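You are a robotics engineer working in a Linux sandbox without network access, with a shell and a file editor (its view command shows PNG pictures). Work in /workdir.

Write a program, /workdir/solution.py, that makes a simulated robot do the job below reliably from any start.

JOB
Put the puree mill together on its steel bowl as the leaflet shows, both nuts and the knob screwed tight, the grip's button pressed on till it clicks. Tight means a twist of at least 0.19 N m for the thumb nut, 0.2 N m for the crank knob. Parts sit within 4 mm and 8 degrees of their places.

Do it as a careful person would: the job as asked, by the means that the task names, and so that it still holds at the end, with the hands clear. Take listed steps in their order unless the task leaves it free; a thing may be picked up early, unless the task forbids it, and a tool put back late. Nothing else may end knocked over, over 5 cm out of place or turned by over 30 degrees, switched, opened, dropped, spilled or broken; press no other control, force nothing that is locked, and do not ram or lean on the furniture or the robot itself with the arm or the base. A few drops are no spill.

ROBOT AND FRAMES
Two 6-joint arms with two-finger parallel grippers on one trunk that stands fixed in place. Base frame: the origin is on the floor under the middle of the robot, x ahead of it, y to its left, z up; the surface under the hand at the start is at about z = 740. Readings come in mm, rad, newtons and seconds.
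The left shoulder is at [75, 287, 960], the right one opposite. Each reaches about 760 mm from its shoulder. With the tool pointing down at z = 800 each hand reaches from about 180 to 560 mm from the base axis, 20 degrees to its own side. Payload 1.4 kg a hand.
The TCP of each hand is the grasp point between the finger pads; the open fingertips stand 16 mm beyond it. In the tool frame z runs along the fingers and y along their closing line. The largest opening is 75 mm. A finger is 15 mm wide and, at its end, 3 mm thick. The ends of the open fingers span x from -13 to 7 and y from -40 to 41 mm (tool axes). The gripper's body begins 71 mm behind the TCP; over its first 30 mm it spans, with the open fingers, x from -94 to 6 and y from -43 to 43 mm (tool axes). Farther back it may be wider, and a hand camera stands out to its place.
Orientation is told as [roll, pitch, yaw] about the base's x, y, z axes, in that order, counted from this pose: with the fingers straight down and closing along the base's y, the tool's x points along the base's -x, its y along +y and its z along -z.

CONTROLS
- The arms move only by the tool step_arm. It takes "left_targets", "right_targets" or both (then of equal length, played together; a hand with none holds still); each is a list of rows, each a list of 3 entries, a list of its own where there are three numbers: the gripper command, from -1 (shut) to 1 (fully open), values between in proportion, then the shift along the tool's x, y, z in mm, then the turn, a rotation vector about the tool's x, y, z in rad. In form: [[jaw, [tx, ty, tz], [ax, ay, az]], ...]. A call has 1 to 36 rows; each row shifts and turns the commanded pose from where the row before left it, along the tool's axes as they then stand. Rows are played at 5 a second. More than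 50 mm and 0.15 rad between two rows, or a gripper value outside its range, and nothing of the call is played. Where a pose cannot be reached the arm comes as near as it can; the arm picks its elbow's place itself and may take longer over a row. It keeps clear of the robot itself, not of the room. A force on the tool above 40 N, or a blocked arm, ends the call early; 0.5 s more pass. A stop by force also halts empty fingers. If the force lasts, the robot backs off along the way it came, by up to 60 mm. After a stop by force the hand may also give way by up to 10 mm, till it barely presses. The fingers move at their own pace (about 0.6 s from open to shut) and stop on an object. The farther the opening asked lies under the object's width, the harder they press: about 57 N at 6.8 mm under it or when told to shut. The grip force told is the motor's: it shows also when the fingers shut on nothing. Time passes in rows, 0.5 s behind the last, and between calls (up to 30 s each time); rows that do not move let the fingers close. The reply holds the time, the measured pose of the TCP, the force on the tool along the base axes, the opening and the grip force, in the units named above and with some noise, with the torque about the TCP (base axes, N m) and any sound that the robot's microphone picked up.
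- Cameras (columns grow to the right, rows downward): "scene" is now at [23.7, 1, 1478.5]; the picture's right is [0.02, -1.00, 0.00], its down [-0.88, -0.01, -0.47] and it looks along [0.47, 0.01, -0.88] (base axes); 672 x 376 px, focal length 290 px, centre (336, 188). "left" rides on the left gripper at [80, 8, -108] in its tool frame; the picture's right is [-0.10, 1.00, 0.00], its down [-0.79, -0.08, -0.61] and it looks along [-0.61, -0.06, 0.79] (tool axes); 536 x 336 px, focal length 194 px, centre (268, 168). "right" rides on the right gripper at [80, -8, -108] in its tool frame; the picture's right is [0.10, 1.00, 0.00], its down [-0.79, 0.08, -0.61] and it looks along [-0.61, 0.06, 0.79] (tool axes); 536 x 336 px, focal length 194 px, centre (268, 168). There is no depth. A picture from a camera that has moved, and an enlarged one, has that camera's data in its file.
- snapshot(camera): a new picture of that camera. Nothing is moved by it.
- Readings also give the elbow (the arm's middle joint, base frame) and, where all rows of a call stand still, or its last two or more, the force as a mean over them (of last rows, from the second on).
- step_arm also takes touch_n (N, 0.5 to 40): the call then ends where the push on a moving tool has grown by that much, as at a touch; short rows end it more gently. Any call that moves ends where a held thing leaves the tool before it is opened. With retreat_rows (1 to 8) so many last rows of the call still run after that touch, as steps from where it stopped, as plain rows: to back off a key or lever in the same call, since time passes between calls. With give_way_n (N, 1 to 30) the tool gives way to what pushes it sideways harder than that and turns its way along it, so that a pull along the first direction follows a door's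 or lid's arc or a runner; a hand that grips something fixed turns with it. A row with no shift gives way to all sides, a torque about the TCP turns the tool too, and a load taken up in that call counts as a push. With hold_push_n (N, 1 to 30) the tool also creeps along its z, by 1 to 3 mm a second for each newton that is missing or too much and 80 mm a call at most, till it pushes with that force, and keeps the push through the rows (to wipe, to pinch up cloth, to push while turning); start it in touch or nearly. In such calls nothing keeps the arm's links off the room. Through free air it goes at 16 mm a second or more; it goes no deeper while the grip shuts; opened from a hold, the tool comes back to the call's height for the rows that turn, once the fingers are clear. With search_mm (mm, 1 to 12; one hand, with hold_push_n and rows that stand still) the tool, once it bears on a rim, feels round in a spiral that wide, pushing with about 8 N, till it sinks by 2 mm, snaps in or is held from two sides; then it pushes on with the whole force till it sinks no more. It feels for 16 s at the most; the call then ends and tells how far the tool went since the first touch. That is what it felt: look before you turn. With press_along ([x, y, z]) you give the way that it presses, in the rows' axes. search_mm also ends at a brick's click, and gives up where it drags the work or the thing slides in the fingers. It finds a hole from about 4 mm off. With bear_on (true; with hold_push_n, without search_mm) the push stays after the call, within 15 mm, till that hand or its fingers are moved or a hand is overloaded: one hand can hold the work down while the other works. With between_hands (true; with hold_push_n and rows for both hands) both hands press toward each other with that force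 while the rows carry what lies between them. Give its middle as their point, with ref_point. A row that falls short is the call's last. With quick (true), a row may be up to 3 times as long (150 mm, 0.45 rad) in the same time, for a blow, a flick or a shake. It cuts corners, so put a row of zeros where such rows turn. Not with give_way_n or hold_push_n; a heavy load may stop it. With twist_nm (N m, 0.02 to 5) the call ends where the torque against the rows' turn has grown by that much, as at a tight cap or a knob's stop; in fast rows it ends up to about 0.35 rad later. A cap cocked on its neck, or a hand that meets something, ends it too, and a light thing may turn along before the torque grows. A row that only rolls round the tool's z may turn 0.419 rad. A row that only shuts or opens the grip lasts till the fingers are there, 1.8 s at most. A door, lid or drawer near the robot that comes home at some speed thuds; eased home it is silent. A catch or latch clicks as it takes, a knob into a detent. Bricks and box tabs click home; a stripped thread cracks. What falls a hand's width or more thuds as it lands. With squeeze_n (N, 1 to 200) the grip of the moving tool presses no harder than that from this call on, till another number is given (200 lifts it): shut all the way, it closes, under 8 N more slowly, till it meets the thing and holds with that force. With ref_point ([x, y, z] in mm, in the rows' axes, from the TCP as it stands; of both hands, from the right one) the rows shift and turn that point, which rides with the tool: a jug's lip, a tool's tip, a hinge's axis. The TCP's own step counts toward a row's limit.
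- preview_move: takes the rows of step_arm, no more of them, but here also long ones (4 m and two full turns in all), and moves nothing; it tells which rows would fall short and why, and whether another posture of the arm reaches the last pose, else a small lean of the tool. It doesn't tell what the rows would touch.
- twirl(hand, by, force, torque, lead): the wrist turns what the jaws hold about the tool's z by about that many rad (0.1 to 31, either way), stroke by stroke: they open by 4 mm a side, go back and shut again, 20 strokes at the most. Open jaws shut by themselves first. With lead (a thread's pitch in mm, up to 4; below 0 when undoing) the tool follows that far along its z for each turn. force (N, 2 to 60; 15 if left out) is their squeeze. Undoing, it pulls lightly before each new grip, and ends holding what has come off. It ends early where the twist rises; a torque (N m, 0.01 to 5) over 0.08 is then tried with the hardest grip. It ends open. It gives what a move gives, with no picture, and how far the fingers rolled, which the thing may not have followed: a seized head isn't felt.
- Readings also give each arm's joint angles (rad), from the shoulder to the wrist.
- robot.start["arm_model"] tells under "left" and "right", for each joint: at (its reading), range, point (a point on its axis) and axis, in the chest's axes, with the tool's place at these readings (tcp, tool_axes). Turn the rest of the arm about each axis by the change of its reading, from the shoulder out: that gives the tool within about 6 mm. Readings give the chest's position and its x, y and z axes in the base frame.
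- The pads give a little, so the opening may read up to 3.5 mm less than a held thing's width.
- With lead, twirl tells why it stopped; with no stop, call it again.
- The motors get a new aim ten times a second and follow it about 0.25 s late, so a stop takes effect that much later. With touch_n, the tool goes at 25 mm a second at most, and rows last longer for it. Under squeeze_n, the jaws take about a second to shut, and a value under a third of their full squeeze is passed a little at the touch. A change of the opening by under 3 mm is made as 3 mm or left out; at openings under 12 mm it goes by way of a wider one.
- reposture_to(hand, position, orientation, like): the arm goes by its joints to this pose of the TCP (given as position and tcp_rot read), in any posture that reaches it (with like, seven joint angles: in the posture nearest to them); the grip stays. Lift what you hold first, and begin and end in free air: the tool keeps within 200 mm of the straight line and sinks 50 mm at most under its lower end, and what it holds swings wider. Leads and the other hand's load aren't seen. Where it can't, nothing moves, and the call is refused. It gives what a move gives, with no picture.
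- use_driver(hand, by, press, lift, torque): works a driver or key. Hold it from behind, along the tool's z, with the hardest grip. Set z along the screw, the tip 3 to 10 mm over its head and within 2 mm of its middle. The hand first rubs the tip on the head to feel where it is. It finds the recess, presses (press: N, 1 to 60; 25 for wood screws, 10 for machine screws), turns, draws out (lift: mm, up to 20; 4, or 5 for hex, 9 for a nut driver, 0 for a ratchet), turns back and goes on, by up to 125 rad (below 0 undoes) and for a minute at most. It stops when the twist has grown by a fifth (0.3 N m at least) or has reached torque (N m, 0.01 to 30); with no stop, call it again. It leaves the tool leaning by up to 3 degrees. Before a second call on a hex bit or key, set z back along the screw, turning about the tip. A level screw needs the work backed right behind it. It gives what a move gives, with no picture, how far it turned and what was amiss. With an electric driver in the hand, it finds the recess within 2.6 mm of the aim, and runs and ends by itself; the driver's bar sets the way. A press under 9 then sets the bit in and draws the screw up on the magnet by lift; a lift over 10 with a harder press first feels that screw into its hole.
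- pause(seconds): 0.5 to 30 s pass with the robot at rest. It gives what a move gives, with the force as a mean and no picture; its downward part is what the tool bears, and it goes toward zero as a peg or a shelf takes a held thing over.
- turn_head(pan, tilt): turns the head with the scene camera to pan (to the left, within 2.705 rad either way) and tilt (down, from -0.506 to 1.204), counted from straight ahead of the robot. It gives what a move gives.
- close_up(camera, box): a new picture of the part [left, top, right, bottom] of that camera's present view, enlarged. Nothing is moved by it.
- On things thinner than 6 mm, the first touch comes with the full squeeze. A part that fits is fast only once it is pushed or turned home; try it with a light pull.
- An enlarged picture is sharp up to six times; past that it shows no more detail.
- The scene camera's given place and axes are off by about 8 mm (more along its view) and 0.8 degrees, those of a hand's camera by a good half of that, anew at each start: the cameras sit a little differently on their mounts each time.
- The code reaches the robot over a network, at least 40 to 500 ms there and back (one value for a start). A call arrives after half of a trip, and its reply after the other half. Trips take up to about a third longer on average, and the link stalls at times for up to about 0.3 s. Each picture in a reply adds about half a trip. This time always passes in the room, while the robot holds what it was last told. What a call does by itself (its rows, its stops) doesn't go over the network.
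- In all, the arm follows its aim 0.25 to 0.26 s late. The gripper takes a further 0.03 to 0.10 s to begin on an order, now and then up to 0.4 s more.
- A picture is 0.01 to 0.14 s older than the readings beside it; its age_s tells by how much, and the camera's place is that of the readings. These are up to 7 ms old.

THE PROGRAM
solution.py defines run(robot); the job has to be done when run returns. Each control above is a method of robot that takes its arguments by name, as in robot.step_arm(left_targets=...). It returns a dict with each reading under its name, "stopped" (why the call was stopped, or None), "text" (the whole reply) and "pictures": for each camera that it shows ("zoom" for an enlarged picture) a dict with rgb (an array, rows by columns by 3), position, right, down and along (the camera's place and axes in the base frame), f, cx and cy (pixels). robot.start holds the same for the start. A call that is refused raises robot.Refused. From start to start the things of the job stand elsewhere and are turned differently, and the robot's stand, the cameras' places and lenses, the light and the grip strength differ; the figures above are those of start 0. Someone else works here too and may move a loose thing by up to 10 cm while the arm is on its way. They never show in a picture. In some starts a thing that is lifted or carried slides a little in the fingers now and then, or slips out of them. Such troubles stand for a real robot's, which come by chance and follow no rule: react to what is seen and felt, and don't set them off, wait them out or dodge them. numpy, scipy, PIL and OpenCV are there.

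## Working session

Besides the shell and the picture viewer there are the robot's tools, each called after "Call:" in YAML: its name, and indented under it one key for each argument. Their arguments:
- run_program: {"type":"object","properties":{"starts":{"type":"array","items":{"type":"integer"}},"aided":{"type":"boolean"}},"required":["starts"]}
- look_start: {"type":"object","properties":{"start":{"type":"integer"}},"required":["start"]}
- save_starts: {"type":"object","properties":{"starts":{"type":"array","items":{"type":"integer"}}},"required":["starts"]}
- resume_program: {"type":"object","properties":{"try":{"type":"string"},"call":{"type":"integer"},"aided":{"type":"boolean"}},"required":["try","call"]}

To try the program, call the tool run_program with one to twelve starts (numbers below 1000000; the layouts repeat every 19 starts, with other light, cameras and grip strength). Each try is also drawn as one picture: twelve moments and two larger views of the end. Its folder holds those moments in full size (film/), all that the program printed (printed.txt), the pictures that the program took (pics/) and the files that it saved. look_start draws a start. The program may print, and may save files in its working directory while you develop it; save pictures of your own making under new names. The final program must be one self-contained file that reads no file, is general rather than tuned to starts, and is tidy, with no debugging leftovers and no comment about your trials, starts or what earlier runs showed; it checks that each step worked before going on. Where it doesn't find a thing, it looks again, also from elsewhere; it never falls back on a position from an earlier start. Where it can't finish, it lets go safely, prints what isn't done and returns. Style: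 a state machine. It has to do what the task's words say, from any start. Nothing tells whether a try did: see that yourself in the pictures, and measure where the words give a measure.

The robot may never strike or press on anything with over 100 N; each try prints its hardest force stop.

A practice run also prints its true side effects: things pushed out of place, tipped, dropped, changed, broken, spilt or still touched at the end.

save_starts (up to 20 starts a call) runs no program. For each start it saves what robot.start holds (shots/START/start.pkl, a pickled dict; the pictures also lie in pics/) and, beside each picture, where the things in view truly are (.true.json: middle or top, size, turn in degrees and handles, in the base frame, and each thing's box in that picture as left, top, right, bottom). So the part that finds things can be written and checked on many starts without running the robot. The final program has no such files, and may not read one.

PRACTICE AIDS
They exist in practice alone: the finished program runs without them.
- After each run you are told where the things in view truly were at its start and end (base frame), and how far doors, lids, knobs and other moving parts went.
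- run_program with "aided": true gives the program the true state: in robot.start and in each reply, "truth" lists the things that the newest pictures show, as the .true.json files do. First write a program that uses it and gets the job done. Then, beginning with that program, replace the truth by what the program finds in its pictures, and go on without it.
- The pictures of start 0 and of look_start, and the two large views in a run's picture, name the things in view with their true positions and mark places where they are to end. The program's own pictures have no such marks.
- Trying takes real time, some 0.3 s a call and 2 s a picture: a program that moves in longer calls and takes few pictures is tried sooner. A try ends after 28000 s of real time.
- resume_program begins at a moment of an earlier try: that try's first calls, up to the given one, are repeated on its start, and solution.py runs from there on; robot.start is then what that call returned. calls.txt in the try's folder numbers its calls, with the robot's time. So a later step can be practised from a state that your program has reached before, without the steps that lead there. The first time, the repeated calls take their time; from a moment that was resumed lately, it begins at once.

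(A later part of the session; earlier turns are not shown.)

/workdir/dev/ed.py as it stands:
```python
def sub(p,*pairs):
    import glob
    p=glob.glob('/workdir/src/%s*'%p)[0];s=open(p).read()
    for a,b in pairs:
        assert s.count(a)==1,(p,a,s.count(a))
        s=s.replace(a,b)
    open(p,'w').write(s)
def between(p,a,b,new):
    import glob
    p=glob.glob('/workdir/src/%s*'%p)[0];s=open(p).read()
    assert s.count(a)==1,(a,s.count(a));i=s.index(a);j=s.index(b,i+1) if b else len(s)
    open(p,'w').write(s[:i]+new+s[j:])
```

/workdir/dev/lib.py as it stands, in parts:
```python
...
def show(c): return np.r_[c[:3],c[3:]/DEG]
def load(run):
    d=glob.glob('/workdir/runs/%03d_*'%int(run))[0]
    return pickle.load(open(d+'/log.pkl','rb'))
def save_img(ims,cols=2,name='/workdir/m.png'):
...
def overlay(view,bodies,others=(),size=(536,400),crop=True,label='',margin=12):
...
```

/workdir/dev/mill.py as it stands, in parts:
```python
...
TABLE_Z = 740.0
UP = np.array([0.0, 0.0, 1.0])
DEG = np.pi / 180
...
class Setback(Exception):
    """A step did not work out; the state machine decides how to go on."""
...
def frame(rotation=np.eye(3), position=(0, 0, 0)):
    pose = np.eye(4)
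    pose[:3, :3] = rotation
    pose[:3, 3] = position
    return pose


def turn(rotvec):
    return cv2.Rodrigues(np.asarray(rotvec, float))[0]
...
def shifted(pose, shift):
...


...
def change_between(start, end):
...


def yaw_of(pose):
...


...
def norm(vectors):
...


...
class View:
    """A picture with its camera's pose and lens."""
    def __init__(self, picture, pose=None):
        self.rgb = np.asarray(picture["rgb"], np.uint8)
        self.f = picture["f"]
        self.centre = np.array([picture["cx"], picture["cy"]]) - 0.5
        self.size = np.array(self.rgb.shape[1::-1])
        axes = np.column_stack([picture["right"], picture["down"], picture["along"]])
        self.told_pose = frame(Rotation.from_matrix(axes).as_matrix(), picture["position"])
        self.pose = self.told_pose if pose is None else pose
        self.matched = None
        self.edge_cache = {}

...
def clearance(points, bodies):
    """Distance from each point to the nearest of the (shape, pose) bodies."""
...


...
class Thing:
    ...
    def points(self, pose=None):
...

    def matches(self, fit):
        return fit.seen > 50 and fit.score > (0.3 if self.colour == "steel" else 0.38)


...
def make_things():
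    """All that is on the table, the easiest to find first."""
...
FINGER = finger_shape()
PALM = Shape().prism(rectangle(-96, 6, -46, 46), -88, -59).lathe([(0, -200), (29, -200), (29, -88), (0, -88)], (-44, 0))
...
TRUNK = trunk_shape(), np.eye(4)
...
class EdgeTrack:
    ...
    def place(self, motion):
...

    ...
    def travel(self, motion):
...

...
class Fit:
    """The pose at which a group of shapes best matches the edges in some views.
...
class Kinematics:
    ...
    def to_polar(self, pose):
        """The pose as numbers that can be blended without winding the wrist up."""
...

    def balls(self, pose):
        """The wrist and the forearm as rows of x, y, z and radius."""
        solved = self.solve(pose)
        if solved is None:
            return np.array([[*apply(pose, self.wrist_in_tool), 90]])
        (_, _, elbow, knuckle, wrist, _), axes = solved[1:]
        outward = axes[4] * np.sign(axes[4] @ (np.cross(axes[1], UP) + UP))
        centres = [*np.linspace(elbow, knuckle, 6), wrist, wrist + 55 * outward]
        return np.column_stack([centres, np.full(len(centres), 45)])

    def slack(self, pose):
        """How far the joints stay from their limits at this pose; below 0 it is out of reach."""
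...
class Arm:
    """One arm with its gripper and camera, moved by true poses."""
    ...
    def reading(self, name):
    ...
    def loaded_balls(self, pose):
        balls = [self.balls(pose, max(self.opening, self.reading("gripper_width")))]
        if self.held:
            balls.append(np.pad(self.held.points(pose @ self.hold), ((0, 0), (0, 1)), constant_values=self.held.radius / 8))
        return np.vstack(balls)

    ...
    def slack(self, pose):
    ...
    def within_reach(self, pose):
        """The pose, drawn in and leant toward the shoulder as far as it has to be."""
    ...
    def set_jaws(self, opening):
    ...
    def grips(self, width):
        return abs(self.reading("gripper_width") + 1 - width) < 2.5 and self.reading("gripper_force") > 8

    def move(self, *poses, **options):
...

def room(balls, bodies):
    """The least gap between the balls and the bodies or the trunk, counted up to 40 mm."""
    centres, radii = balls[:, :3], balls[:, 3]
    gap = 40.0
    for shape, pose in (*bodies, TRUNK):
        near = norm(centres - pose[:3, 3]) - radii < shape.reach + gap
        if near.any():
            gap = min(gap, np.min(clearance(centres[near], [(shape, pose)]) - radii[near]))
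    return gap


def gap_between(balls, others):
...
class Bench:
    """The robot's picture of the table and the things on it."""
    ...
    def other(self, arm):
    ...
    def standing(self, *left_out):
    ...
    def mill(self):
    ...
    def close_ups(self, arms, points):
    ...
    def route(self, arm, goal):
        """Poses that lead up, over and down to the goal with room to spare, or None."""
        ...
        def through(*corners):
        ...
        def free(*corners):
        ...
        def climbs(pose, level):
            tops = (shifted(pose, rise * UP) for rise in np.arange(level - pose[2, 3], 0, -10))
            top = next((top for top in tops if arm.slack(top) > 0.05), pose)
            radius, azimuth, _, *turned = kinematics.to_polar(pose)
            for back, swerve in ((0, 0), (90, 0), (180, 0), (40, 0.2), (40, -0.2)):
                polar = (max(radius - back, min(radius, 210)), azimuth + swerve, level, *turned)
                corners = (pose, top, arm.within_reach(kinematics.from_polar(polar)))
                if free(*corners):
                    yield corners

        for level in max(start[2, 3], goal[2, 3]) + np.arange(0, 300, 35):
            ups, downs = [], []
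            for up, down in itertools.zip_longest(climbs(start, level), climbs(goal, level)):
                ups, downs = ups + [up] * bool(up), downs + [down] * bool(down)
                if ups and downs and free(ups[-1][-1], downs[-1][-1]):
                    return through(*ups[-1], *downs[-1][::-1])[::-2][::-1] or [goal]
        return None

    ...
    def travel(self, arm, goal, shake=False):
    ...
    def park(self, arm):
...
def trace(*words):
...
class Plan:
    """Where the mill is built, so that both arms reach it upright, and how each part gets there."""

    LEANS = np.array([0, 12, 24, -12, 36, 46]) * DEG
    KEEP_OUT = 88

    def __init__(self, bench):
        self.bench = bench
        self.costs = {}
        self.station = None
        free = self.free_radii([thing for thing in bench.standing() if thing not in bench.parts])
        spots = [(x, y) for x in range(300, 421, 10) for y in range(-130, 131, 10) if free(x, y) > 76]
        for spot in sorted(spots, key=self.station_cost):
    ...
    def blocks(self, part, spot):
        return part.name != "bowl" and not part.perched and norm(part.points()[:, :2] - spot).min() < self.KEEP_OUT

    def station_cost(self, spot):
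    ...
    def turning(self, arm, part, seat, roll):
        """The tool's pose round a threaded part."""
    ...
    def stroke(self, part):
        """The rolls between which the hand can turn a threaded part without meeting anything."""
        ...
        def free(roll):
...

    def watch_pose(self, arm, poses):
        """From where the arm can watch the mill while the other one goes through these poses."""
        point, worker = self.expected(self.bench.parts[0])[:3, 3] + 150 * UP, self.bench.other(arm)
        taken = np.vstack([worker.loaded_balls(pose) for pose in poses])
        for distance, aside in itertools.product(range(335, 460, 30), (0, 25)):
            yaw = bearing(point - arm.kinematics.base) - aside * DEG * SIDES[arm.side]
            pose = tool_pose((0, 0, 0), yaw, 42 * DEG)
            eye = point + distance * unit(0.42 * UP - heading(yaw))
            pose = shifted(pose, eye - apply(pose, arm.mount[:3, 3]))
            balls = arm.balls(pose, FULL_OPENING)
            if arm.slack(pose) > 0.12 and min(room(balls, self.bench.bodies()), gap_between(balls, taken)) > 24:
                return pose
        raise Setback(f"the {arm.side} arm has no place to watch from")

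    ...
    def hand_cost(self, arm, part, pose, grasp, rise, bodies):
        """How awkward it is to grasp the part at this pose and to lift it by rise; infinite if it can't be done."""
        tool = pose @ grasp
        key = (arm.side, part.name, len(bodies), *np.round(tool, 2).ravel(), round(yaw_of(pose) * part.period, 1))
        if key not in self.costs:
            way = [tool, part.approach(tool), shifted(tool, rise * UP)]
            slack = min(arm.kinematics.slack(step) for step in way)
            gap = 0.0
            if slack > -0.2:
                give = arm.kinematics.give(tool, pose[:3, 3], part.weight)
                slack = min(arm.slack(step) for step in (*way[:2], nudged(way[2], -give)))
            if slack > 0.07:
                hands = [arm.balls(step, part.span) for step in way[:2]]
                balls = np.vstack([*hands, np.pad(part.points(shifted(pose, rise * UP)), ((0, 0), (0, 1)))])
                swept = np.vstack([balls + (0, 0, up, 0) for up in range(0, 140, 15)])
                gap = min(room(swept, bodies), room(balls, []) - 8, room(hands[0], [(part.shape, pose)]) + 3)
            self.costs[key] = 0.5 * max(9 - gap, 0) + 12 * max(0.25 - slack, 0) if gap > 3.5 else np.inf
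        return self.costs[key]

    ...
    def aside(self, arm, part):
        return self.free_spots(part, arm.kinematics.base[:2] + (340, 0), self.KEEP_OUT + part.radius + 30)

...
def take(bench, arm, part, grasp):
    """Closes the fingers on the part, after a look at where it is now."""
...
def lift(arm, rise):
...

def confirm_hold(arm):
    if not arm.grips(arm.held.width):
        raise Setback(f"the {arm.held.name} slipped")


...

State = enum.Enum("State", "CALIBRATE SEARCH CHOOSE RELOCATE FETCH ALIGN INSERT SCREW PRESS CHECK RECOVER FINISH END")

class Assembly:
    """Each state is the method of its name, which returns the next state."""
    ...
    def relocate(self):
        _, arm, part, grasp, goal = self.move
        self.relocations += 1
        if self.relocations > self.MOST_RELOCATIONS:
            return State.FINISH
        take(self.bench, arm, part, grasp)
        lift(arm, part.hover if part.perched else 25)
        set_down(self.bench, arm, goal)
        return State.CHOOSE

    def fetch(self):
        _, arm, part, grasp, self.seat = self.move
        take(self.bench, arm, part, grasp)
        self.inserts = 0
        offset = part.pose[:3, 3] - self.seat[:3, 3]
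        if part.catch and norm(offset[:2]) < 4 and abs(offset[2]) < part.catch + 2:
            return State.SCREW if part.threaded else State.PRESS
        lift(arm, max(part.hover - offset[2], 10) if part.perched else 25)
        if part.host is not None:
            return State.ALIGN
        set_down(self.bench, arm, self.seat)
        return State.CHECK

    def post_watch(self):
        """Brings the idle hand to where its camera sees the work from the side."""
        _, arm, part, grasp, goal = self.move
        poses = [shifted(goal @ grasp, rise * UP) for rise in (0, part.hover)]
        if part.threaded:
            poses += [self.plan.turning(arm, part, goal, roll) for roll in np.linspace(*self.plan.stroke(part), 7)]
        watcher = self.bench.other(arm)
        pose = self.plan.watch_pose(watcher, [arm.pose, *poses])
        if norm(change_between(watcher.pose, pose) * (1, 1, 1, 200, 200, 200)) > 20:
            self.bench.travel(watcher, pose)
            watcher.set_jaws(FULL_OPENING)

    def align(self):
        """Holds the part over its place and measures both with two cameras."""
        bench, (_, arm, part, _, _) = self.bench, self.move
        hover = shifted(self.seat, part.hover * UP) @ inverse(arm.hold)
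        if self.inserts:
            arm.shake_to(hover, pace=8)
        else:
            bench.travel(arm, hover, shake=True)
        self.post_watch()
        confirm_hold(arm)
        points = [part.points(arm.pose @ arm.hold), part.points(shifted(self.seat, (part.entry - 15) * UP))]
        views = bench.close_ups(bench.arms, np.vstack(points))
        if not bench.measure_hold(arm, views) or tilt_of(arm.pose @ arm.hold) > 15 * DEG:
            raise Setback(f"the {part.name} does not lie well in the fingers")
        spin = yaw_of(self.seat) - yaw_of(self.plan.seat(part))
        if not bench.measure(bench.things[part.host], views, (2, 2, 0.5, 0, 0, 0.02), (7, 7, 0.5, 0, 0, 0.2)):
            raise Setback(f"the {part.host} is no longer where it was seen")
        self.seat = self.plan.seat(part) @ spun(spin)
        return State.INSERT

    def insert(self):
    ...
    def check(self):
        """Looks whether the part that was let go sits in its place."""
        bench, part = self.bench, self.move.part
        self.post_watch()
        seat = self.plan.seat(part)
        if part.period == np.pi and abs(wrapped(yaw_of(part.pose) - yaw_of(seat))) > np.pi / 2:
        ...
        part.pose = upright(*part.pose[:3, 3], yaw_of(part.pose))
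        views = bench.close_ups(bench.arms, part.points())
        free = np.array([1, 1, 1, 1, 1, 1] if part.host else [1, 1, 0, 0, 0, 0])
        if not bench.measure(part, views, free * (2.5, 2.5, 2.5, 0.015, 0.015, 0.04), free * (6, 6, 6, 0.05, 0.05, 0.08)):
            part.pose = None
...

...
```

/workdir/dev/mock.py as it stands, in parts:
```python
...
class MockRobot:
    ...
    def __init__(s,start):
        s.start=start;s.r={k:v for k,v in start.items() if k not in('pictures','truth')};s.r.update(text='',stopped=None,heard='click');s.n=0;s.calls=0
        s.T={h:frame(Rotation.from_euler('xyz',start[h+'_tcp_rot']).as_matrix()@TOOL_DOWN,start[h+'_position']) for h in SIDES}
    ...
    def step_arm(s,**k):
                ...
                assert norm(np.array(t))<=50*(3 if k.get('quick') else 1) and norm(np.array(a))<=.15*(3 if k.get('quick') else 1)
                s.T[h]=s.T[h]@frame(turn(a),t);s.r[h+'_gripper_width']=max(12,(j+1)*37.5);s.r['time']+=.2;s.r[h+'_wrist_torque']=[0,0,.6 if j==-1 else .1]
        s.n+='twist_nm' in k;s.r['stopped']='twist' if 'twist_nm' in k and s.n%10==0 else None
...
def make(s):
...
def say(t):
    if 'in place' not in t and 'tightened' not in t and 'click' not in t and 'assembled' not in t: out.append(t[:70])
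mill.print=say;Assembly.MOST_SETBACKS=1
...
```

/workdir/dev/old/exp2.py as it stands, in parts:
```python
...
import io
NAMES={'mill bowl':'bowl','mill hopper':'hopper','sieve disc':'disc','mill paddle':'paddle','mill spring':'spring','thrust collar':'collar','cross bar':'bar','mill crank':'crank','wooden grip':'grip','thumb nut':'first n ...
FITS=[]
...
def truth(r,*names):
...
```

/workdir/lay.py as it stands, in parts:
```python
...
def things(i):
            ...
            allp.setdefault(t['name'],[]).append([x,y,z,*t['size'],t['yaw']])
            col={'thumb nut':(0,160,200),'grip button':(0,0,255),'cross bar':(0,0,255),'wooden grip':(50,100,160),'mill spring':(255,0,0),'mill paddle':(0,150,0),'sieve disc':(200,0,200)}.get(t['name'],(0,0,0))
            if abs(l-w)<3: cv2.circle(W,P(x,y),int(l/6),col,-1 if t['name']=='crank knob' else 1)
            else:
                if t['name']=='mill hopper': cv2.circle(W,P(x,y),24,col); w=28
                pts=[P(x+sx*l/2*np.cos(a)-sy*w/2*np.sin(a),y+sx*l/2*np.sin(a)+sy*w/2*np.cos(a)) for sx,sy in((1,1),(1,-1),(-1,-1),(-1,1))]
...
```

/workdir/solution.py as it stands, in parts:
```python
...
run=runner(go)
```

```bash
cd /workdir/dev && python3 - <<'E'
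from ed import *
sub('60',("polar = (max(radius - back, min(radius, 210)), azimuth + swerve, level, *turned)","polar = (max(radius - back, 125), azimuth + swerve, level, *turned)"))
sub('70',('''    def watch_pose(self, arm, poses):
        """From where the arm can watch the mill while the other one goes through these poses."""''','''    def watch_poses(self, arm, poses):
        """From where the arm can watch the mill while the other one goes through these poses; the nearest first."""'''),
('''> 24:
                return pose
        raise Setback(f"the {arm.side} arm has no place to watch from")
''','''> 30:
                yield pose
'''))
sub('90',('''        pose = self.plan.watch_pose(watcher, [arm.pose, *poses])
        if norm(change_between(watcher.pose, pose) * (1, 1, 1, 200, 200, 200)) > 20:
            self.bench.travel(watcher, pose)
            watcher.set_jaws(FULL_OPENING)
''','''        for pose in self.plan.watch_poses(watcher, [arm.pose, *poses]):
            if norm(change_between(watcher.pose, pose) * (1, 1, 1, 200, 200, 200)) < 20:
                return
            if way := self.bench.route(watcher, pose):
                watcher.move(*way, pace=45)
                watcher.set_jaws(FULL_OPENING)
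                return
        raise Setback(f"the {watcher.side} arm has no place to watch from")
'''))
E
python3 mock.py 20 21 22 23 24 25 26 27 28 29 > a.txt 2>&1 & python3 mock.py 30 31 32 33 34 35 36 37 38 > b.txt 2>&1; wait; cat a.txt b.txt
```

```text
20 cpu38 t1087 [350. -60.] R:collar>395,-285 R:grip>365,-330 L:lnut>365,315 R:rnut>455,-270 R:knob(c7 l0 r-1.7,1.6) Setback: the left arm has no place to watch from.
21 cpu21 t168 [360. -50.] R:spring>395,-315 R:rnut>440,-300 L:collar>410,315 L:lnut>350,330 Setback: the right arm cannot get out of the way. Setback: the right arm cannot get out of the way. The hands may not be clear: the right arm cannot get out of the way. Not done: hopper, disc, paddle, spring, collar, bar, left nut, right n
22 cpu27 t1058 [360. -50.] R:rnut>395,-300 R:grip>440,-300 L:crank>395,330 R:knob>410,-240
23 cpu21 t1051 [370. -40.] R:spring>395,-300 R:collar>440,-285 L:lnut>395,300 R:rnut>410,-345
24 cpu37 t167 [370. -40.] R:spring>380,-270 R:rnut>350,-315 R:grip>425,-255 R:knob>350,-375 R:button>335,-270(c7 l36 r-1.5,0.7) Setback: the right arm has no place to watch from. Setback: the right arm cannot get out of the way. The hands may not be clear: the right arm cannot get out of the way. Not done: bowl, hopper, disc, paddle, spring, collar, bar, left nut, r
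25 cpu24 t1037 [340. -80.] L:lnut>440,300 L:crank>395,390 R:knob>395,-285
26 cpu41 t1041 [370. -50.] R:rnut>395,-300 L:button>380,315 L:lnut>425,330 L:spring(c9 l-12 r-0.9,-1.8)
27 cpu31 t1135 [ 350. -130.] L:lnut>395,300 R:rnut>410,-300 L:bar>425,450 R:crank>560,-345 R:knob>440,-345 Setback: the right arm has no place to watch from.
28 cpu32 t1074 [360. -50.] R:rnut>395,-315 R:knob>470,-315 R:spring>350,-270(c8 l46 r0.8,0.7) L:bar>410,330 L:lnut>395,255 R:grip(c7 l-12 r-1.5,1.7)
29 cpu33 t998 [360. -50.] L:lnut>395,315(c8 l46 r-1.4,-0.6)
30 cpu53 t1021 [360. -50.] R:rnut>395,-300 R:knob>440,-270 R:crank>410,-405 R:button>440,-330
31 cpu45 t1070 [350.  50.] R:spring>410,-300 L:bar>275,435 L:knob>335,285 R:rnut>380,-255
32 cpu33 t1013 [350. -50.] R:spring>380,-330 R:rnut>440,-345 R:paddle>530,-375 Setback: the left arm finds no free way.
33 cpu48 t1053 [370.  50.] L:lnut>455,315 L:knob>335,360 R:grip>395,-300 R:collar(c7 l-12 r1.6,1.8) Setback: the left arm finds no free way.
34 cpu25 t1041 [ 350. -100.] R:collar>440,-315 L:bar>410,390 R:button>365,-270 R:rnut>425,-375 R:crank(c11 l-12 r-0.7,-1.2)
35 cpu36 t1092 [340.  60.] R:disc>395,-300 R:rnut>485,-270 L:knob>335,285 R:button>455,-210 R:crank(c7 l0 r-1.9,1.6) Setback: the right arm finds no free way.
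36 cpu27 t168 [350. -50.] R:collar>395,-300 L:rnut>305,-45 R:rnut>425,-345 R:knob>365,-345 R:grip>350,-270 Setback: the right arm has no place to watch from. Setback: the right arm cannot get out of the way. The hands may not be clear: the right arm cannot get out of the way. Not done: bowl, hopper, disc, paddle, spring, collar, bar, left nut, r
37 cpu54 t1035 [360.  50.] R:rnut>365,-315 L:button>455,285 R:disc>365,-210 L:knob>335,300(c7 l36 r-0.0,-0.8) Setback: the right arm has no place to watch from. Setback: the right arm has no place to watch from. Not done: knob, grip, button.
38 cpu41 t1054 [350.  50.] R:rnut>395,-300 R:knob>290,45 L:knob>365,300
```

```bash
cd /workdir/dev && python3 - <<'E'
from ed import *
between('90','    def post_watch(self):','    def align(self):','''    def post_watch(self, *visits):
        """Brings the idle hand to where it sees the work from the side; returns whether there is such a place.

        It keeps clear of the working hand, also where that visits the given poses.
        """
        _, arm, part, grasp, goal = self.move
        poses = [arm.pose, *visits] + [shifted(goal @ grasp, rise * UP) for rise in (0, part.hover, part.hover + 35)]
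        if part.threaded and goal is self.seat:
            poses += [self.plan.turning(arm, part, goal, roll) for roll in np.linspace(*self.plan.stroke(part), 7)]
        watcher = self.bench.other(arm)
        for pose in self.plan.watch_poses(watcher, [arm.within_reach(pose) for pose in poses]):
            if norm(change_between(watcher.pose, pose) * (1, 1, 1, 200, 200, 200)) < 20:
                return True
            if way := self.bench.route(watcher, pose):
                watcher.move(*way, pace=45)
                watcher.set_jaws(FULL_OPENING)
                return True
        return False

    def pick_up(self):
        _, arm, part, grasp, _ = self.move
        if not self.post_watch(*(shifted(part.pose @ grasp, rise * UP) for rise in (0, 80, 160))):
            self.bench.park(self.bench.other(arm))
        take(self.bench, arm, part, grasp)

    def two_views(self, points):
        if not self.post_watch():
            raise Setback("the idle hand has no place to watch from")
        return self.bench.close_ups(self.bench.arms, points)

''')
sub('90',('''        _, arm, part, grasp, goal = self.move
        self.relocations += 1''','''        _, arm, part, _, goal = self.move
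        self.relocations += 1'''),
('''        take(self.bench, arm, part, grasp)
        lift(arm, part.hover if''','''        self.pick_up()
        lift(arm, part.hover if'''),
('''        _, arm, part, grasp, self.seat = self.move
        take(self.bench, arm, part, grasp)
''','''        _, arm, part, _, self.seat = self.move
        self.pick_up()
'''),
('''        self.post_watch()
        confirm_hold(arm)
''','''        confirm_hold(arm)
'''),
("views = bench.close_ups(bench.arms, np.vstack(points))","views = self.two_views(np.vstack(points))"),
('''        self.post_watch()
        seat = self.plan.seat(part)
''','''        seat = self.plan.seat(part)
'''),
("views = bench.close_ups(bench.arms, part.points())\n        free","views = self.two_views(part.points())\n        free"),
("if part.threaded and goal is self.seat:","if part.threaded and goal[2, 3] > TABLE_Z + 40:"))
E
python3 mock.py 20 21 22 23 24 25 26 27 28 29 > a.txt 2>&1 & python3 mock.py 30 31 32 33 34 35 36 37 38 > b.txt 2>&1; wait; cat a.txt b.txt | sed -E 's/ [LR]:[a-z]+>[-0-9,]+//g'
```

```text
20 cpu27 t989 [350. -60.] R:knob(c7 l0 r-1.7,1.6)
21 cpu34 t1018 [360. -50.]
22 cpu29 t991 [360. -50.]
23 cpu24 t1010 [370. -40.]
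24 cpu43 t1019 [370. -40.](c7 l36 r-1.5,0.7) R:crank(c11 l0 r-1.8,-1.4)
25 cpu26 t967 [340. -80.]
26 cpu43 t974 [370. -50.] L:spring(c9 l-12 r-0.9,-1.8)
27 cpu31 t1047 [ 350. -130.]
28 cpu35 t1032 [360. -50.](c8 l46 r0.8,0.7) R:grip(c7 l-12 r-1.5,1.7)
29 cpu32 t936 [360. -50.](c8 l46 r-1.4,-0.6)
30 cpu52 t980 [360. -50.]
31 cpu46 t1026 [350.  50.]
32 cpu32 t993 [350. -50.] Setback: the left arm finds no free way.
33 cpu48 t1016 [370.  50.] R:collar(c7 l-12 r1.6,1.8) Setback: the left arm finds no free way.
34 cpu26 t997 [ 350. -100.] R:crank(c11 l-12 r-0.7,-1.2)
35 cpu39 t1034 [340.  60.] R:crank(c7 l0 r-1.9,1.6) Setback: the right arm finds no free way.
36 cpu37 t1008 [350. -50.]
37 cpu59 t999 [360.  50.](c7 l36 r-0.0,-0.8) Setback: the idle hand has no place to watch from. Setback: the idle hand has no place to watch from. Not done: knob, grip, button.
38 cpu40 t980 [350.  50.]
```

```bash
cd /workdir/dev && cat > why.py <<'E'
from mock import *
_route=Bench.route
def what(b,arm,pose):
    balls,o=arm.loaded_balls(pose),b.other(arm)
    d={t.name:np.min(clearance(balls[:,:3],[t.body])-balls[:,3]) for t in b.standing()}
    d.update(trunk=room(balls,[]),arm=gap_between(balls,o.balls(o.read,o.opening))-10,table=np.min(balls[:,2]-balls[:,3])-740)
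    n=min(d,key=d.get);return f'{n} {d[n]:.0f} s{arm.slack(pose):.2f}'
last=[]
def route(b,arm,goal):
    r=_route(b,arm,goal)
    if r is None:
        k=arm.kinematics;last[:]=['no route',arm.side,arm.held and arm.held.name,k.to_polar(arm.pose),'->',k.to_polar(goal),'other',b.other(arm).kinematics.to_polar(b.other(arm).pose),
        '\n up',[what(b,arm,shifted(arm.pose,z*UP)) for z in range(0,200,20)],'\n down',[what(b,arm,shifted(goal,z*UP)) for z in range(0,200,20)]]
    else: last.clear()
    return r
Bench.route=route
def say(t):
    if 'Setb' in t: print(t,A.move.part.name,A.move.arm.kinematics.to_polar(A.move.arm.pose),*last);sys.exit()
mill.print=say
A=make(int(sys.argv[1]));A.run(State.CHOOSE);print(out)
E
(python3 why.py 32; python3 why.py 33) > a.txt 2>&1 & (python3 why.py 35; python3 why.py 37) > b.txt 2>&1; wait; cat a.txt b.txt
```

```text
Setback: the left arm finds no free way. bar [359.8   -0.38 797.31  -1.28   0.    -0.21   0.  ] no route left bar [359.8   -0.38 797.31  -1.28   0.    -0.21   0.  ] -> [434.67  -0.84 933.87  -0.73  -0.    -0.21  -0.  ] other [ 237.79   -1.32 1000.      0.09    0.     -0.     -0.  ] 
 up ['rest 13 s0.83', 'bowl 14 s0.76', 'hopper 14 s0.69', 'hopper 2 s0.62', 'hopper -8 s0.55', 'hopper 3 s0.47', 'hopper 11 s0.40', 'hopper 28 s0.32', 'trunk 40 s0.24', 'trunk 40 s0.16'] 
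 down ['paddle 2 s0.27', 'paddle 22 s0.19', 'trunk 40 s0.09', 'trunk 40 s-0.02', 'trunk 40 s-0.19', 'trunk 40 s-1.00', 'trunk 40 s-1.00', 'trunk 40 s-1.00', 'trunk 40 s-1.00', 'trunk 40 s-1.00']
Setback: the left arm finds no free way. bar [327.74  -0.06 796.34   1.36  -0.     0.    -0.  ] no route left bar [327.74  -0.06 796.34   1.36  -0.     0.    -0.  ] -> [413.44  -0.72 932.97  -0.85   0.     0.    -0.  ] other [ 237.79   -1.32 1000.      0.09   -0.      0.      0.  ] 
 up ['rest 13 s0.80', 'bowl 28 s0.80', 'hopper 21 s0.80', 'hopper 2 s0.72', 'hopper -7 s0.64', 'hopper 3 s0.57', 'hopper 13 s0.49', 'hopper 29 s0.41', 'trunk 40 s0.34', 'trunk 40 s0.26'] 
 down ['paddle 2 s0.22', 'paddle 22 s0.14', 'trunk 40 s0.05', 'trunk 40 s-0.05', 'trunk 40 s-0.19', 'trunk 40 s-1.00', 'trunk 40 s-1.00', 'trunk 40 s-1.00', 'trunk 40 s-1.00', 'trunk 40 s-1.00']
Setback: the right arm finds no free way. crank [429.1    0.64 804.24  -1.92   0.     0.     0.  ] no route right crank [429.1    0.64 804.24  -1.92   0.     0.     0.  ] -> [406.     0.91 954.5    1.57   0.     0.     0.  ] other [ 237.6     1.32 1000.     -0.09   -0.      0.      0.  ] 
 up ['hopper 9 s0.33', 'bar 12 s0.33', 'right nut 21 s0.33', 'hopper 14 s0.33', 'hopper -1 s0.33', 'hopper -1 s0.33', 'right nut 4 s0.33', 'right nut 17 s0.25', 'right nut 37 s0.17', 'trunk 40 s0.08'] 
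 down ['paddle 10 s0.22', 'paddle 30 s0.13', 'trunk 40 s0.05', 'trunk 40 s-0.05', 'trunk 40 s-0.16', 'trunk 40 s-0.30', 'trunk 40 s-1.00', 'trunk 40 s-1.00', 'trunk 40 s-1.00', 'trunk 40 s-1.00']
Setback: the idle hand has no place to watch from. knob [390.25  -0.69 933.51   1.55   0.    -0.    -0.  ] no route right None [342.53   0.86 895.69  -0.    -0.    -1.4    0.  ] -> [ 224.6     0.31 1041.45    0.99    0.     -0.73   -0.  ] other [390.25  -0.69 933.51   1.55   0.    -0.    -0.  ] 
 up ['trunk 11 s0.04', 'trunk 11 s0.06', 'trunk 13 s0.10', 'arm 16 s0.15', 'arm 11 s0.20', 'arm 2 s0.27', 'arm -7 s0.33', 'arm -16 s0.40', 'arm -17 s0.48', 'arm -8 s0.55'] 
 down ['trunk 40 s0.16', 'trunk 40 s0.09', 'trunk 40 s0.01', 'trunk 40 s-0.07', 'trunk 40 s-0.15', 'trunk 40 s-0.23', 'trunk 40 s-0.32', 'trunk 40 s-0.42', 'trunk 40 s-0.55', 'trunk 40 s-0.74']
```

```bash
cd /workdir/dev && python3 - <<'E'
from ed import *
sub('60',('''        for level in max(start[2, 3], goal[2, 3]) + np.arange(0, 300, 35):
''','''        if (min(start[2, 3], goal[2, 3]) > CRUISE_Z or norm(start[:2, 3] - goal[:2, 3]) < 30) and free(start, goal):
            return through(start, goal)[::-2][::-1] or [goal]
        for level in max(start[2, 3], goal[2, 3], CRUISE_Z) + np.arange(0, 220, 35):
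'''),
("[::-2][::-1] or [goal]\n        return None","[::-2][::-1]\n        return None"),
('''
def room(balls, bodies):''','''
CRUISE_Z = TABLE_Z + 135


def room(balls, bodies):'''))
sub('50',('''            balls.append(np.pad(self.held.points(pose @ self.hold), ((0, 0), (0, 1)), constant_values=self.held.radius / 8))
''','''            balls.append(self.held.balls(pose @ self.hold))
'''))
sub('35',('''    def matches(self, fit):''','''    def balls(self, pose):
        return np.pad(self.points(pose), ((0, 0), (0, 1)), constant_values=self.radius / 12)

    def matches(self, fit):'''))
sub('70',("np.vstack([*hands, np.pad(part.points(shifted(pose, rise * UP)), ((0, 0), (0, 1)))])","np.vstack([*hands, part.balls(shifted(pose, rise * UP))])"),
('''        return part.name != "bowl" and not part.perched and norm(part.points()[:, :2] - spot).min() < self.KEEP_OUT
''','''        offsets = (part.points()[:, :2] - spot) / self.KEEP_OUT
        return part.name != "bowl" and not part.perched and norm(offsets).min() < 1
'''),("KEEP_OUT = 88","KEEP_OUT = (86, 116)"),("self.KEEP_OUT + part.radius + 30","max(self.KEEP_OUT) + part.radius + 20"))
E
python3 mock.py 20 21 22 23 24 25 26 27 28 29 > a.txt 2>&1 & python3 mock.py 30 31 32 33 34 35 36 37 38 > b.txt 2>&1
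cat > harness.py <<'E'
"""Practice harness: logs, overlays, checkpoints."""
from lib import *
import traceback,builtins
NAMES={'mill bowl':'bowl','mill hopper':'hopper','sieve disc':'disc','mill paddle':'paddle','mill spring':'spring','thrust collar':'collar','cross bar':'bar','mill crank':'crank','wooden grip':'grip','grip button':'button','crank knob':'knob','thumb nut':'nut','bar rest':'rest'}
class Rec:
    def __init__(s,robot,base=0): s.r=robot;s.start=robot.start;s.Refused=robot.Refused;s.n=base;s.t=robot.start['time'];s.log=[];s.truth={};s.note(robot.start)
    def note(s,r):
        if r.get('truth'):
            new={}
            for t in r['truth']: new.setdefault(NAMES.get(t['name'],t['name']),[]).append(t)
            s.truth.update(new)
    def __getattr__(s,n):
        def f(**k):
            r=getattr(s.r,n)(**k);s.n+=1;s.t=r.get('time',s.t);s.note(r)
            s.log.append((s.n,n,k,{a:b for a,b in r.items() if a!='pictures'}))
            if r.get('heard'): mill.trace('HEARD',r['heard'])
            return r
        return f
View.__getstate__=lambda v:{k:x for k,x in v.__dict__.items() if k not in('smooth','edge_cache')}
View.__setstate__=lambda v,d:v.__dict__.update(d,edge_cache={})
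def shapes(things): return {**{n:t.shape for n,t in things.items()},'FINGER':FINGER,'PALM':PALM,'TRUNK':TRUNK[0]}
_big={}
def dump(obj,A,name):
    ids={id(s):n for n,s in shapes(A.bench.things).items()};ids[id(A.robot)]='robot'
    for o in (A.bench.table,A.bench.tiles):
        if o is None: continue
        if id(o) not in _big: _big[id(o)]=(o,os.path.abspath(f'ck/big{A.robot.n}_{len(_big)}.pkl'));pickle.dump(o,open(_big[id(o)][1],'wb'))
        ids[id(o)]=_big[id(o)][1]
    class Pk(pickle.Pickler):
        def persistent_id(s,o): return ids.get(id(o))
    with open(name,'wb') as f: Pk(f).dump(obj)
def undump(name,robot=None):
    d=shapes(make_things())
    for k,v in d.items(): v.name=k
    d['robot']=robot
    class Up(pickle.Unpickler):
        def persistent_load(s,i): return d[i] if i in d else d.setdefault(i,pickle.load(open(os.path.dirname(name)+'/'+os.path.basename(i),'rb')))
    return Up(open(name,'rb')).load()
def rundir(run): return glob.glob('/workdir/runs/%03d_*'%int(run))[0]
def tr(A,name,near):
    ts=A.robot.truth.get(name.split()[-1],[])
    if not ts: return ''
    t=min(ts,key=lambda t:norm(np.array(t['centre'])-near[:3,3]));return f"T{t['centre'][:2]} z{t['foot_top_z']} yaw{t['yaw']} tilt{t['tilt']}"
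def harness(most=0,resume=None,stop=None):
    def run(robot):
        os.makedirs('ck',exist_ok=True);rec=Rec(robot);f=open('trace.txt','w',buffering=1)
        mill.trace=lambda *a:builtins.print(f'{rec.n} {rec.t:.0f}',*a,file=f)
        def say(*a):
            mill.trace('##',*a)
            if 'in place' not in a[0]: builtins.print(f'[{rec.n} t{rec.t:.0f}]',*a)
        mill.print=say;state=State.CALIBRATE
        if resume and rec.t>1:
            rec.n=resume[1];state,A=undump(glob.glob(resume[0]+f'/ck/s{resume[1]:04d}_*.pkl')[0],rec)
        else: A=Assembly(rec)
        Assembly.MOST_SETBACKS=most+A.setbacks
        for st in State:
            if st is State.END: continue
            def wrap(st=st,g=getattr(Assembly,st.name.lower())):
                def h(a):
                    m=a.move;mill.trace('==',st.name,*((m.arm.side,m.part.name) if m and st.name not in('CHOOSE','SEARCH','RECOVER') else ()),
                        *((round(m.cost,1),m.arm.kinematics.to_polar(m.part.pose@m.grasp),m.arm.kinematics.to_polar(m.goal@m.grasp)) if st.name in('FETCH','RELOCATE') else ()))
                    if st.name not in('CALIBRATE',) and not glob.glob(f'ck/s{rec.n:04d}_*'): dump((st,a),a,f'ck/s{rec.n:04d}_{st.name}.pkl')
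                    if st is State.FINISH and a.next_part or stop and stop(a,st): return State.END
                    return g(a)
                return h
            setattr(Assembly,st.name.lower(),wrap())
        _init=Fit.__init__;fits=[]
        def init(s,*a,**k): _init(s,*a,**k);fits.append(s);del fits[:-2]
        Fit.__init__=init
        _m,_h=Bench.measure,Bench.measure_hold
        def measure(b,part,views,*sp):
            before=part.pose;fits.clear();ok=_m(b,part,views,*sp)
            mill.trace('measure',part.name,ok,[(round(float(x.score),2),x.seen) for x in fits],show(change_between(before,part.pose)),part.pose[:3,3],round(yaw_of(part.pose)/DEG,1),tr(A,part.name,part.pose))
            dump(list(fits),A,f'ck/f{rec.n:04d}_{part.name.replace(" ","")}.pkl');return ok
        def measure_hold(b,arm,views):
            before=arm.pose@arm.hold;fits.clear();ok=_h(b,arm,views);now=arm.pose@arm.hold
            mill.trace('hold',arm.held.name,ok,[(round(float(x.score),2),x.seen) for x in fits],show(change_between(before,now)),now[:3,3],round(yaw_of(now)/DEG,1),tr(A,arm.held.name,now))
            dump(list(fits),A,f'ck/f{rec.n:04d}_hold.pkl');return ok
        Bench.measure,Bench.measure_hold=measure,measure_hold
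        _l=Arm.look
        def look(arm,table):
            p=arm.pose;v=_l(arm,table);mill.trace('look',arm.side,len(v.matched[0]) if v.matched else 'NOMATCH',show(change_between(p,arm.pose)));return v
        Arm.look=look
        _g=Arm.grips
        def grips(arm,w): r=_g(arm,w);mill.trace('grips',arm.side,r,w,arm.reading('gripper_width'),arm.reading('gripper_force'));return r
        Arm.grips=grips
        try: A.run(state)
        except Exception: builtins.print(traceback.format_exc()[-900:])
        builtins.print(f'end call {rec.n} t{rec.t:.0f} mounted {len(A.bench.mill)} cpu {time.process_time():.0f}')
        pickle.dump(rec.log,open('log.pkl','wb'))
    return run
E
cat > fitview.py <<'E'
"""fitview.py rundir-prefix name... : overlays of saved fits"""
from harness import *
d=glob.glob('/workdir/runs/'+sys.argv[1].replace('/','_start'))[0];ims=[]
for n in sys.argv[2:]:
    for p in sorted(glob.glob(d+f'/ck/f*{n}*.pkl')):
        f=max(undump(p),key=lambda x:x.score)
        for v in f.views: ims.append(overlay(v,[(s,f.pose@pl) for s,pl in f.shapes],f.others,size=(400,300),label=os.path.basename(p)[1:-4]+' %.2f'%f.score,margin=int(os.environ.get('M',25))))
save_img(ims,min(len(ims),4))
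E
cat > ../solution.py <<'E'
import sys; sys.path.insert(0,'/workdir/dev')
from harness import *
run=harness(most=0)
E
wait; cat a.txt b.txt | sed -E 's/ [LR]:[a-z]+>[-0-9,]+/./g'
```

```text
20 cpu23 t1006 [340. -70.].....
21 cpu33 t983 [340. -80.]...
22 cpu24 t978 [350. -60.]....
23 cpu18 t1010 [340. -70.]....
24 cpu39 t1017 [370. -40.]..... R:crank(c11 l0 r-1.8,-1.4)
25 cpu23 t962 [350. -70.]...
26 cpu24 t264 [360. -60.].... Setback: the paddle cannot be reached. Setback: the paddle cannot be reached. Not done: paddle, spring, collar, bar, left nut, right nut, crank, kno
27 cpu26 t1012 [380. -90.].....
28 cpu22 t1024 [350. -80.]....(c8 l46 r0.8,0.9).
29 cpu27 t943 [350. -80.].(c8 l46 r-1.4,-0.6).
30 cpu43 t308 [360.  50.]... Setback: the collar cannot be reached. Setback: the collar cannot be reached. Not done: collar, bar, left nut, right nut, crank, knob, grip, button.
31 cpu39 t1027 [350.  50.]....
32 cpu22 t943 [340. -70.]...
33 cpu41 t973 [380.  40.]... R:collar(c9 l-12 r1.6,1.8)
34 cpu22 t1000 [370. -80.]....
35 cpu24 t991 [340.  70.]....
36 cpu32 t1000 [360. -40.].... R:grip(c8 l-12 r-1.8,1.7)
37 cpu23 t980 [360.  50.]....(c7 l36 r-0.0,-0.8)
38 cpu36 t977 [350.  50.]...
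```

Call:
run_program:
  starts: [22,25,32,38]
  aided: true

```text
start 22: the program ran to its end; ended at 53 s after 34 calls; force stops 0; side effects: none; picture: runs/028_start22/film.png
truly, at the start (base frame, mm): mill bowl middle [513.0, -78.0, 777.0], turned 92.0 degrees; mill hopper middle [600.0, 189.0, 782.0], turned -112.0 degrees; sieve disc middle [623.0, -251.0, 757.0], turned -93.0 degrees; mill paddle middle [548.0, -437.0, 788.0], turned -21.0 degrees; mill spring middle [407.0, -171.0, 747.0], turned -1.0 degrees; thrust collar middle [438.0, -390.0, 743.0], turned -74.0 degrees; cross bar middle [431.0, 134.0, 757.0], turned -101.0 degrees; mill crank middle [635.0, 15.0, 767.0], turned -71.0 degrees; wooden grip middle [401.0, -107.0, 757.0], turned 163.0 degrees; thumb nut middle [356.0, -45.0, 747.0], turned 58.0 degrees; thumb nut middle [353.0, 92.0, 747.0], turned 28.0 degrees; crank knob middle [326.0, -187.0, 747.0], turned 61.0 degrees; grip button middle [627.0, -338.0, 747.0], turned -105.0 degrees; bar rest middle [431.0, 134.0, 747.0], turned -101.0 degrees
truly, at the end (base frame, mm): mill bowl middle [513.0, -78.0, 777.0], turned 92.0 degrees; mill hopper middle [600.0, 189.0, 782.0], turned -112.0 degrees; mill paddle middle [548.0, -437.0, 788.0], turned -21.0 degrees; mill spring middle [407.0, -171.0, 747.0], turned -1.0 degrees; thrust collar middle [438.0, -390.0, 743.0], turned -74.0 degrees; cross bar middle [431.0, 134.0, 757.0], turned -101.0 degrees; mill crank middle [635.0, 15.0, 767.0], turned -71.0 degrees; wooden grip middle [401.0, -107.0, 757.0], turned 163.0 degrees; thumb nut middle [337.0, -40.0, 747.0], turned 73.0 degrees; thumb nut middle [353.0, 92.0, 747.0], turned 28.0 degrees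; crank knob middle [326.0, -187.0, 747.0], turned 61.0 degrees; grip button middle [627.0, -338.0, 747.0], turned -105.0 degrees; bar rest middle [431.0, 134.0, 747.0], turned -101.0 degrees
[34 t53] Setback: the right arm stopped: stopped in row 5 (right hand): the held thing left the tool; the commanded pose is now the measured one.
end call 34 t53 mounted 0 cpu 13

start 25: the program ran to its end; ended at 595 s after 305 calls; force stops 0; side effects: none; picture: runs/028_start25/film.png
truly, at the start (base frame, mm): mill bowl middle [546.0, 11.0, 777.0], turned -14.0 degrees; mill hopper middle [568.0, 311.0, 782.0], turned 98.0 degrees; sieve disc middle [576.0, -170.0, 757.0], turned 131.0 degrees; mill paddle middle [582.0, -412.0, 788.0], turned -3.0 degrees; mill spring middle [409.0, 110.0, 747.0], turned -75.0 degrees; thrust collar middle [480.0, -290.0, 743.0], turned 92.0 degrees; cross bar middle [362.0, 207.0, 757.0], turned -91.0 degrees; mill crank middle [341.0, 46.0, 767.0], turned -78.0 degrees; wooden grip middle [369.0, -349.0, 757.0], turned 87.0 degrees; thumb nut middle [387.0, -32.0, 747.0], turned 43.0 degrees; thumb nut middle [454.0, -346.0, 747.0], turned -147.0 degrees; crank knob middle [635.0, -292.0, 747.0], turned 54.0 degrees; grip button middle [456.0, -181.0, 747.0], turned 146.0 degrees; bar rest middle [362.0, 207.0, 747.0], turned -91.0 degrees
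truly, at the end (base frame, mm): mill bowl middle [350.0, -60.0, 777.0], turned -85.0 degrees; mill hopper middle [351.0, -61.0, 842.0], turned 91.0 degrees; sieve disc middle [351.0, -61.0, 820.0], turned -175.0 degrees; mill paddle middle [352.0, -60.0, 854.0], turned 40.0 degrees; mill spring middle [352.0, -61.0, 851.0], turned -128.0 degrees; thrust collar middle [352.0, -60.0, 862.0], turned -179.0 degrees; cross bar middle [351.0, -60.0, 869.0], turned -89.0 degrees; mill crank middle [404.0, 370.0, 767.0], turned -60.0 degrees; thumb nut middle [456.0, 295.0, 753.0], turned 76.0 degrees; thumb nut middle [454.0, -346.0, 747.0], turned -147.0 degrees; crank knob middle [399.0, -286.0, 747.0], turned 63.0 degrees; grip button middle [456.0, -181.0, 747.0], turned 146.0 degrees; bar rest middle [362.0, 207.0, 747.0], turned -91.0 degrees
[305 t595] Setback: the left nut is no longer where it was seen.
end call 305 t595 mounted 7 cpu 61

start 32: the program ran to its end; ended at 337 s after 171 calls; force stops 0; side effects: mill sieve is still touched; picture: runs/028_start32/film.png
truly, at the start (base frame, mm): mill bowl middle [586.0, -82.0, 777.0], turned -174.0 degrees; mill hopper middle [594.0, 151.0, 782.0], turned 9.0 degrees; sieve disc middle [507.0, -234.0, 757.0], turned -175.0 degrees; mill paddle middle [631.0, -472.0, 788.0], turned 90.0 degrees; mill spring middle [417.0, -73.0, 747.0], turned -80.0 degrees; thrust collar middle [470.0, -106.0, 743.0], turned -106.0 degrees; cross bar middle [394.0, 139.0, 757.0], turned -95.0 degrees; mill crank middle [328.0, -380.0, 767.0], turned -10.0 degrees; wooden grip middle [481.0, -465.0, 757.0], turned 172.0 degrees; thumb nut middle [350.0, -84.0, 747.0], turned 103.0 degrees; thumb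 nut middle [322.0, 135.0, 747.0], turned 126.0 degrees; crank knob middle [360.0, -271.0, 747.0], turned 105.0 degrees; grip button middle [418.0, -291.0, 747.0], turned 66.0 degrees; bar rest middle [394.0, 139.0, 747.0], turned -95.0 degrees
truly, at the end (base frame, mm): mill bowl middle [400.0, -72.0, 777.0], turned 161.0 degrees; mill hopper middle [342.0, -71.0, 854.0], turned -24.0 degrees; sieve disc middle [343.0, -71.0, 912.0], turned -117.0 degrees; mill paddle middle [537.0, -374.0, 788.0], turned 120.0 degrees; mill spring middle [388.0, -329.0, 747.0], turned -134.0 degrees; thrust collar middle [470.0, -106.0, 743.0], turned -106.0 degrees; cross bar middle [394.0, 139.0, 757.0], turned -95.0 degrees; mill crank middle [328.0, -380.0, 767.0], turned -10.0 degrees; wooden grip middle [481.0, -465.0, 757.0], turned 172.0 degrees; thumb nut middle [447.0, -345.0, 747.0], turned 73.0 degrees; crank knob middle [360.0, -271.0, 747.0], turned 105.0 degrees
[171 t336] Setback: the hopper is no longer where it was seen.
end call 171 t336 mounted 2 cpu 42

start 38: the program ran to its end; ended at 412 s after 179 calls; force stops 0; side effects: none; picture: runs/028_start38/film.png
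truly, at the start (base frame, mm): mill bowl middle [409.0, 15.0, 777.0], turned -110.0 degrees; mill hopper middle [498.0, 348.0, 782.0], turned -159.0 degrees; sieve disc middle [540.0, -158.0, 757.0], turned 81.0 degrees; mill paddle middle [549.0, -321.0, 788.0], turned -41.0 degrees; mill spring middle [216.0, -21.0, 747.0], turned 135.0 degrees; thrust collar middle [404.0, -171.0, 743.0], turned 120.0 degrees; cross bar middle [261.0, 206.0, 757.0], turned -125.0 degrees; mill crank middle [310.0, -121.0, 767.0], turned -83.0 degrees; wooden grip middle [220.0, -223.0, 757.0], turned -119.0 degrees; thumb nut middle [387.0, 147.0, 747.0], turned -9.0 degrees; thumb nut middle [514.0, 171.0, 747.0], turned -157.0 degrees; crank knob middle [233.0, -377.0, 747.0], turned 168.0 degrees; grip button middle [325.0, -198.0, 747.0], turned -38.0 degrees; bar rest middle [261.0, 206.0, 747.0], turned -125.0 degrees
truly, at the end (base frame, mm): mill bowl middle [336.0, -62.0, 777.0], turned -119.0 degrees; mill hopper middle [336.0, -61.0, 842.0], turned 90.0 degrees; sieve disc middle [337.0, -60.0, 820.0], turned 148.0 degrees; mill paddle middle [338.0, -60.0, 854.0], turned 38.0 degrees; mill spring middle [216.0, -21.0, 747.0], turned 135.0 degrees; cross bar middle [261.0, 206.0, 757.0], turned -125.0 degrees; mill crank middle [405.0, -320.0, 767.0], turned -60.0 degrees; wooden grip middle [220.0, -223.0, 757.0], turned -119.0 degrees; thumb nut middle [443.0, -269.0, 747.0], turned -15.0 degrees; crank knob middle [233.0, -377.0, 747.0], turned 168.0 degrees; grip button middle [325.0, -198.0, 747.0], turned -38.0 degrees; bar rest middle [261.0, 206.0, 747.0], turned -125.0 degrees; leaflet middle [749.0, 81.0, 873.0], turned -92.0 degrees
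[179 t409] Setback: the spring cannot be reached.
end call 179 t409 mounted 4 cpu 64
```

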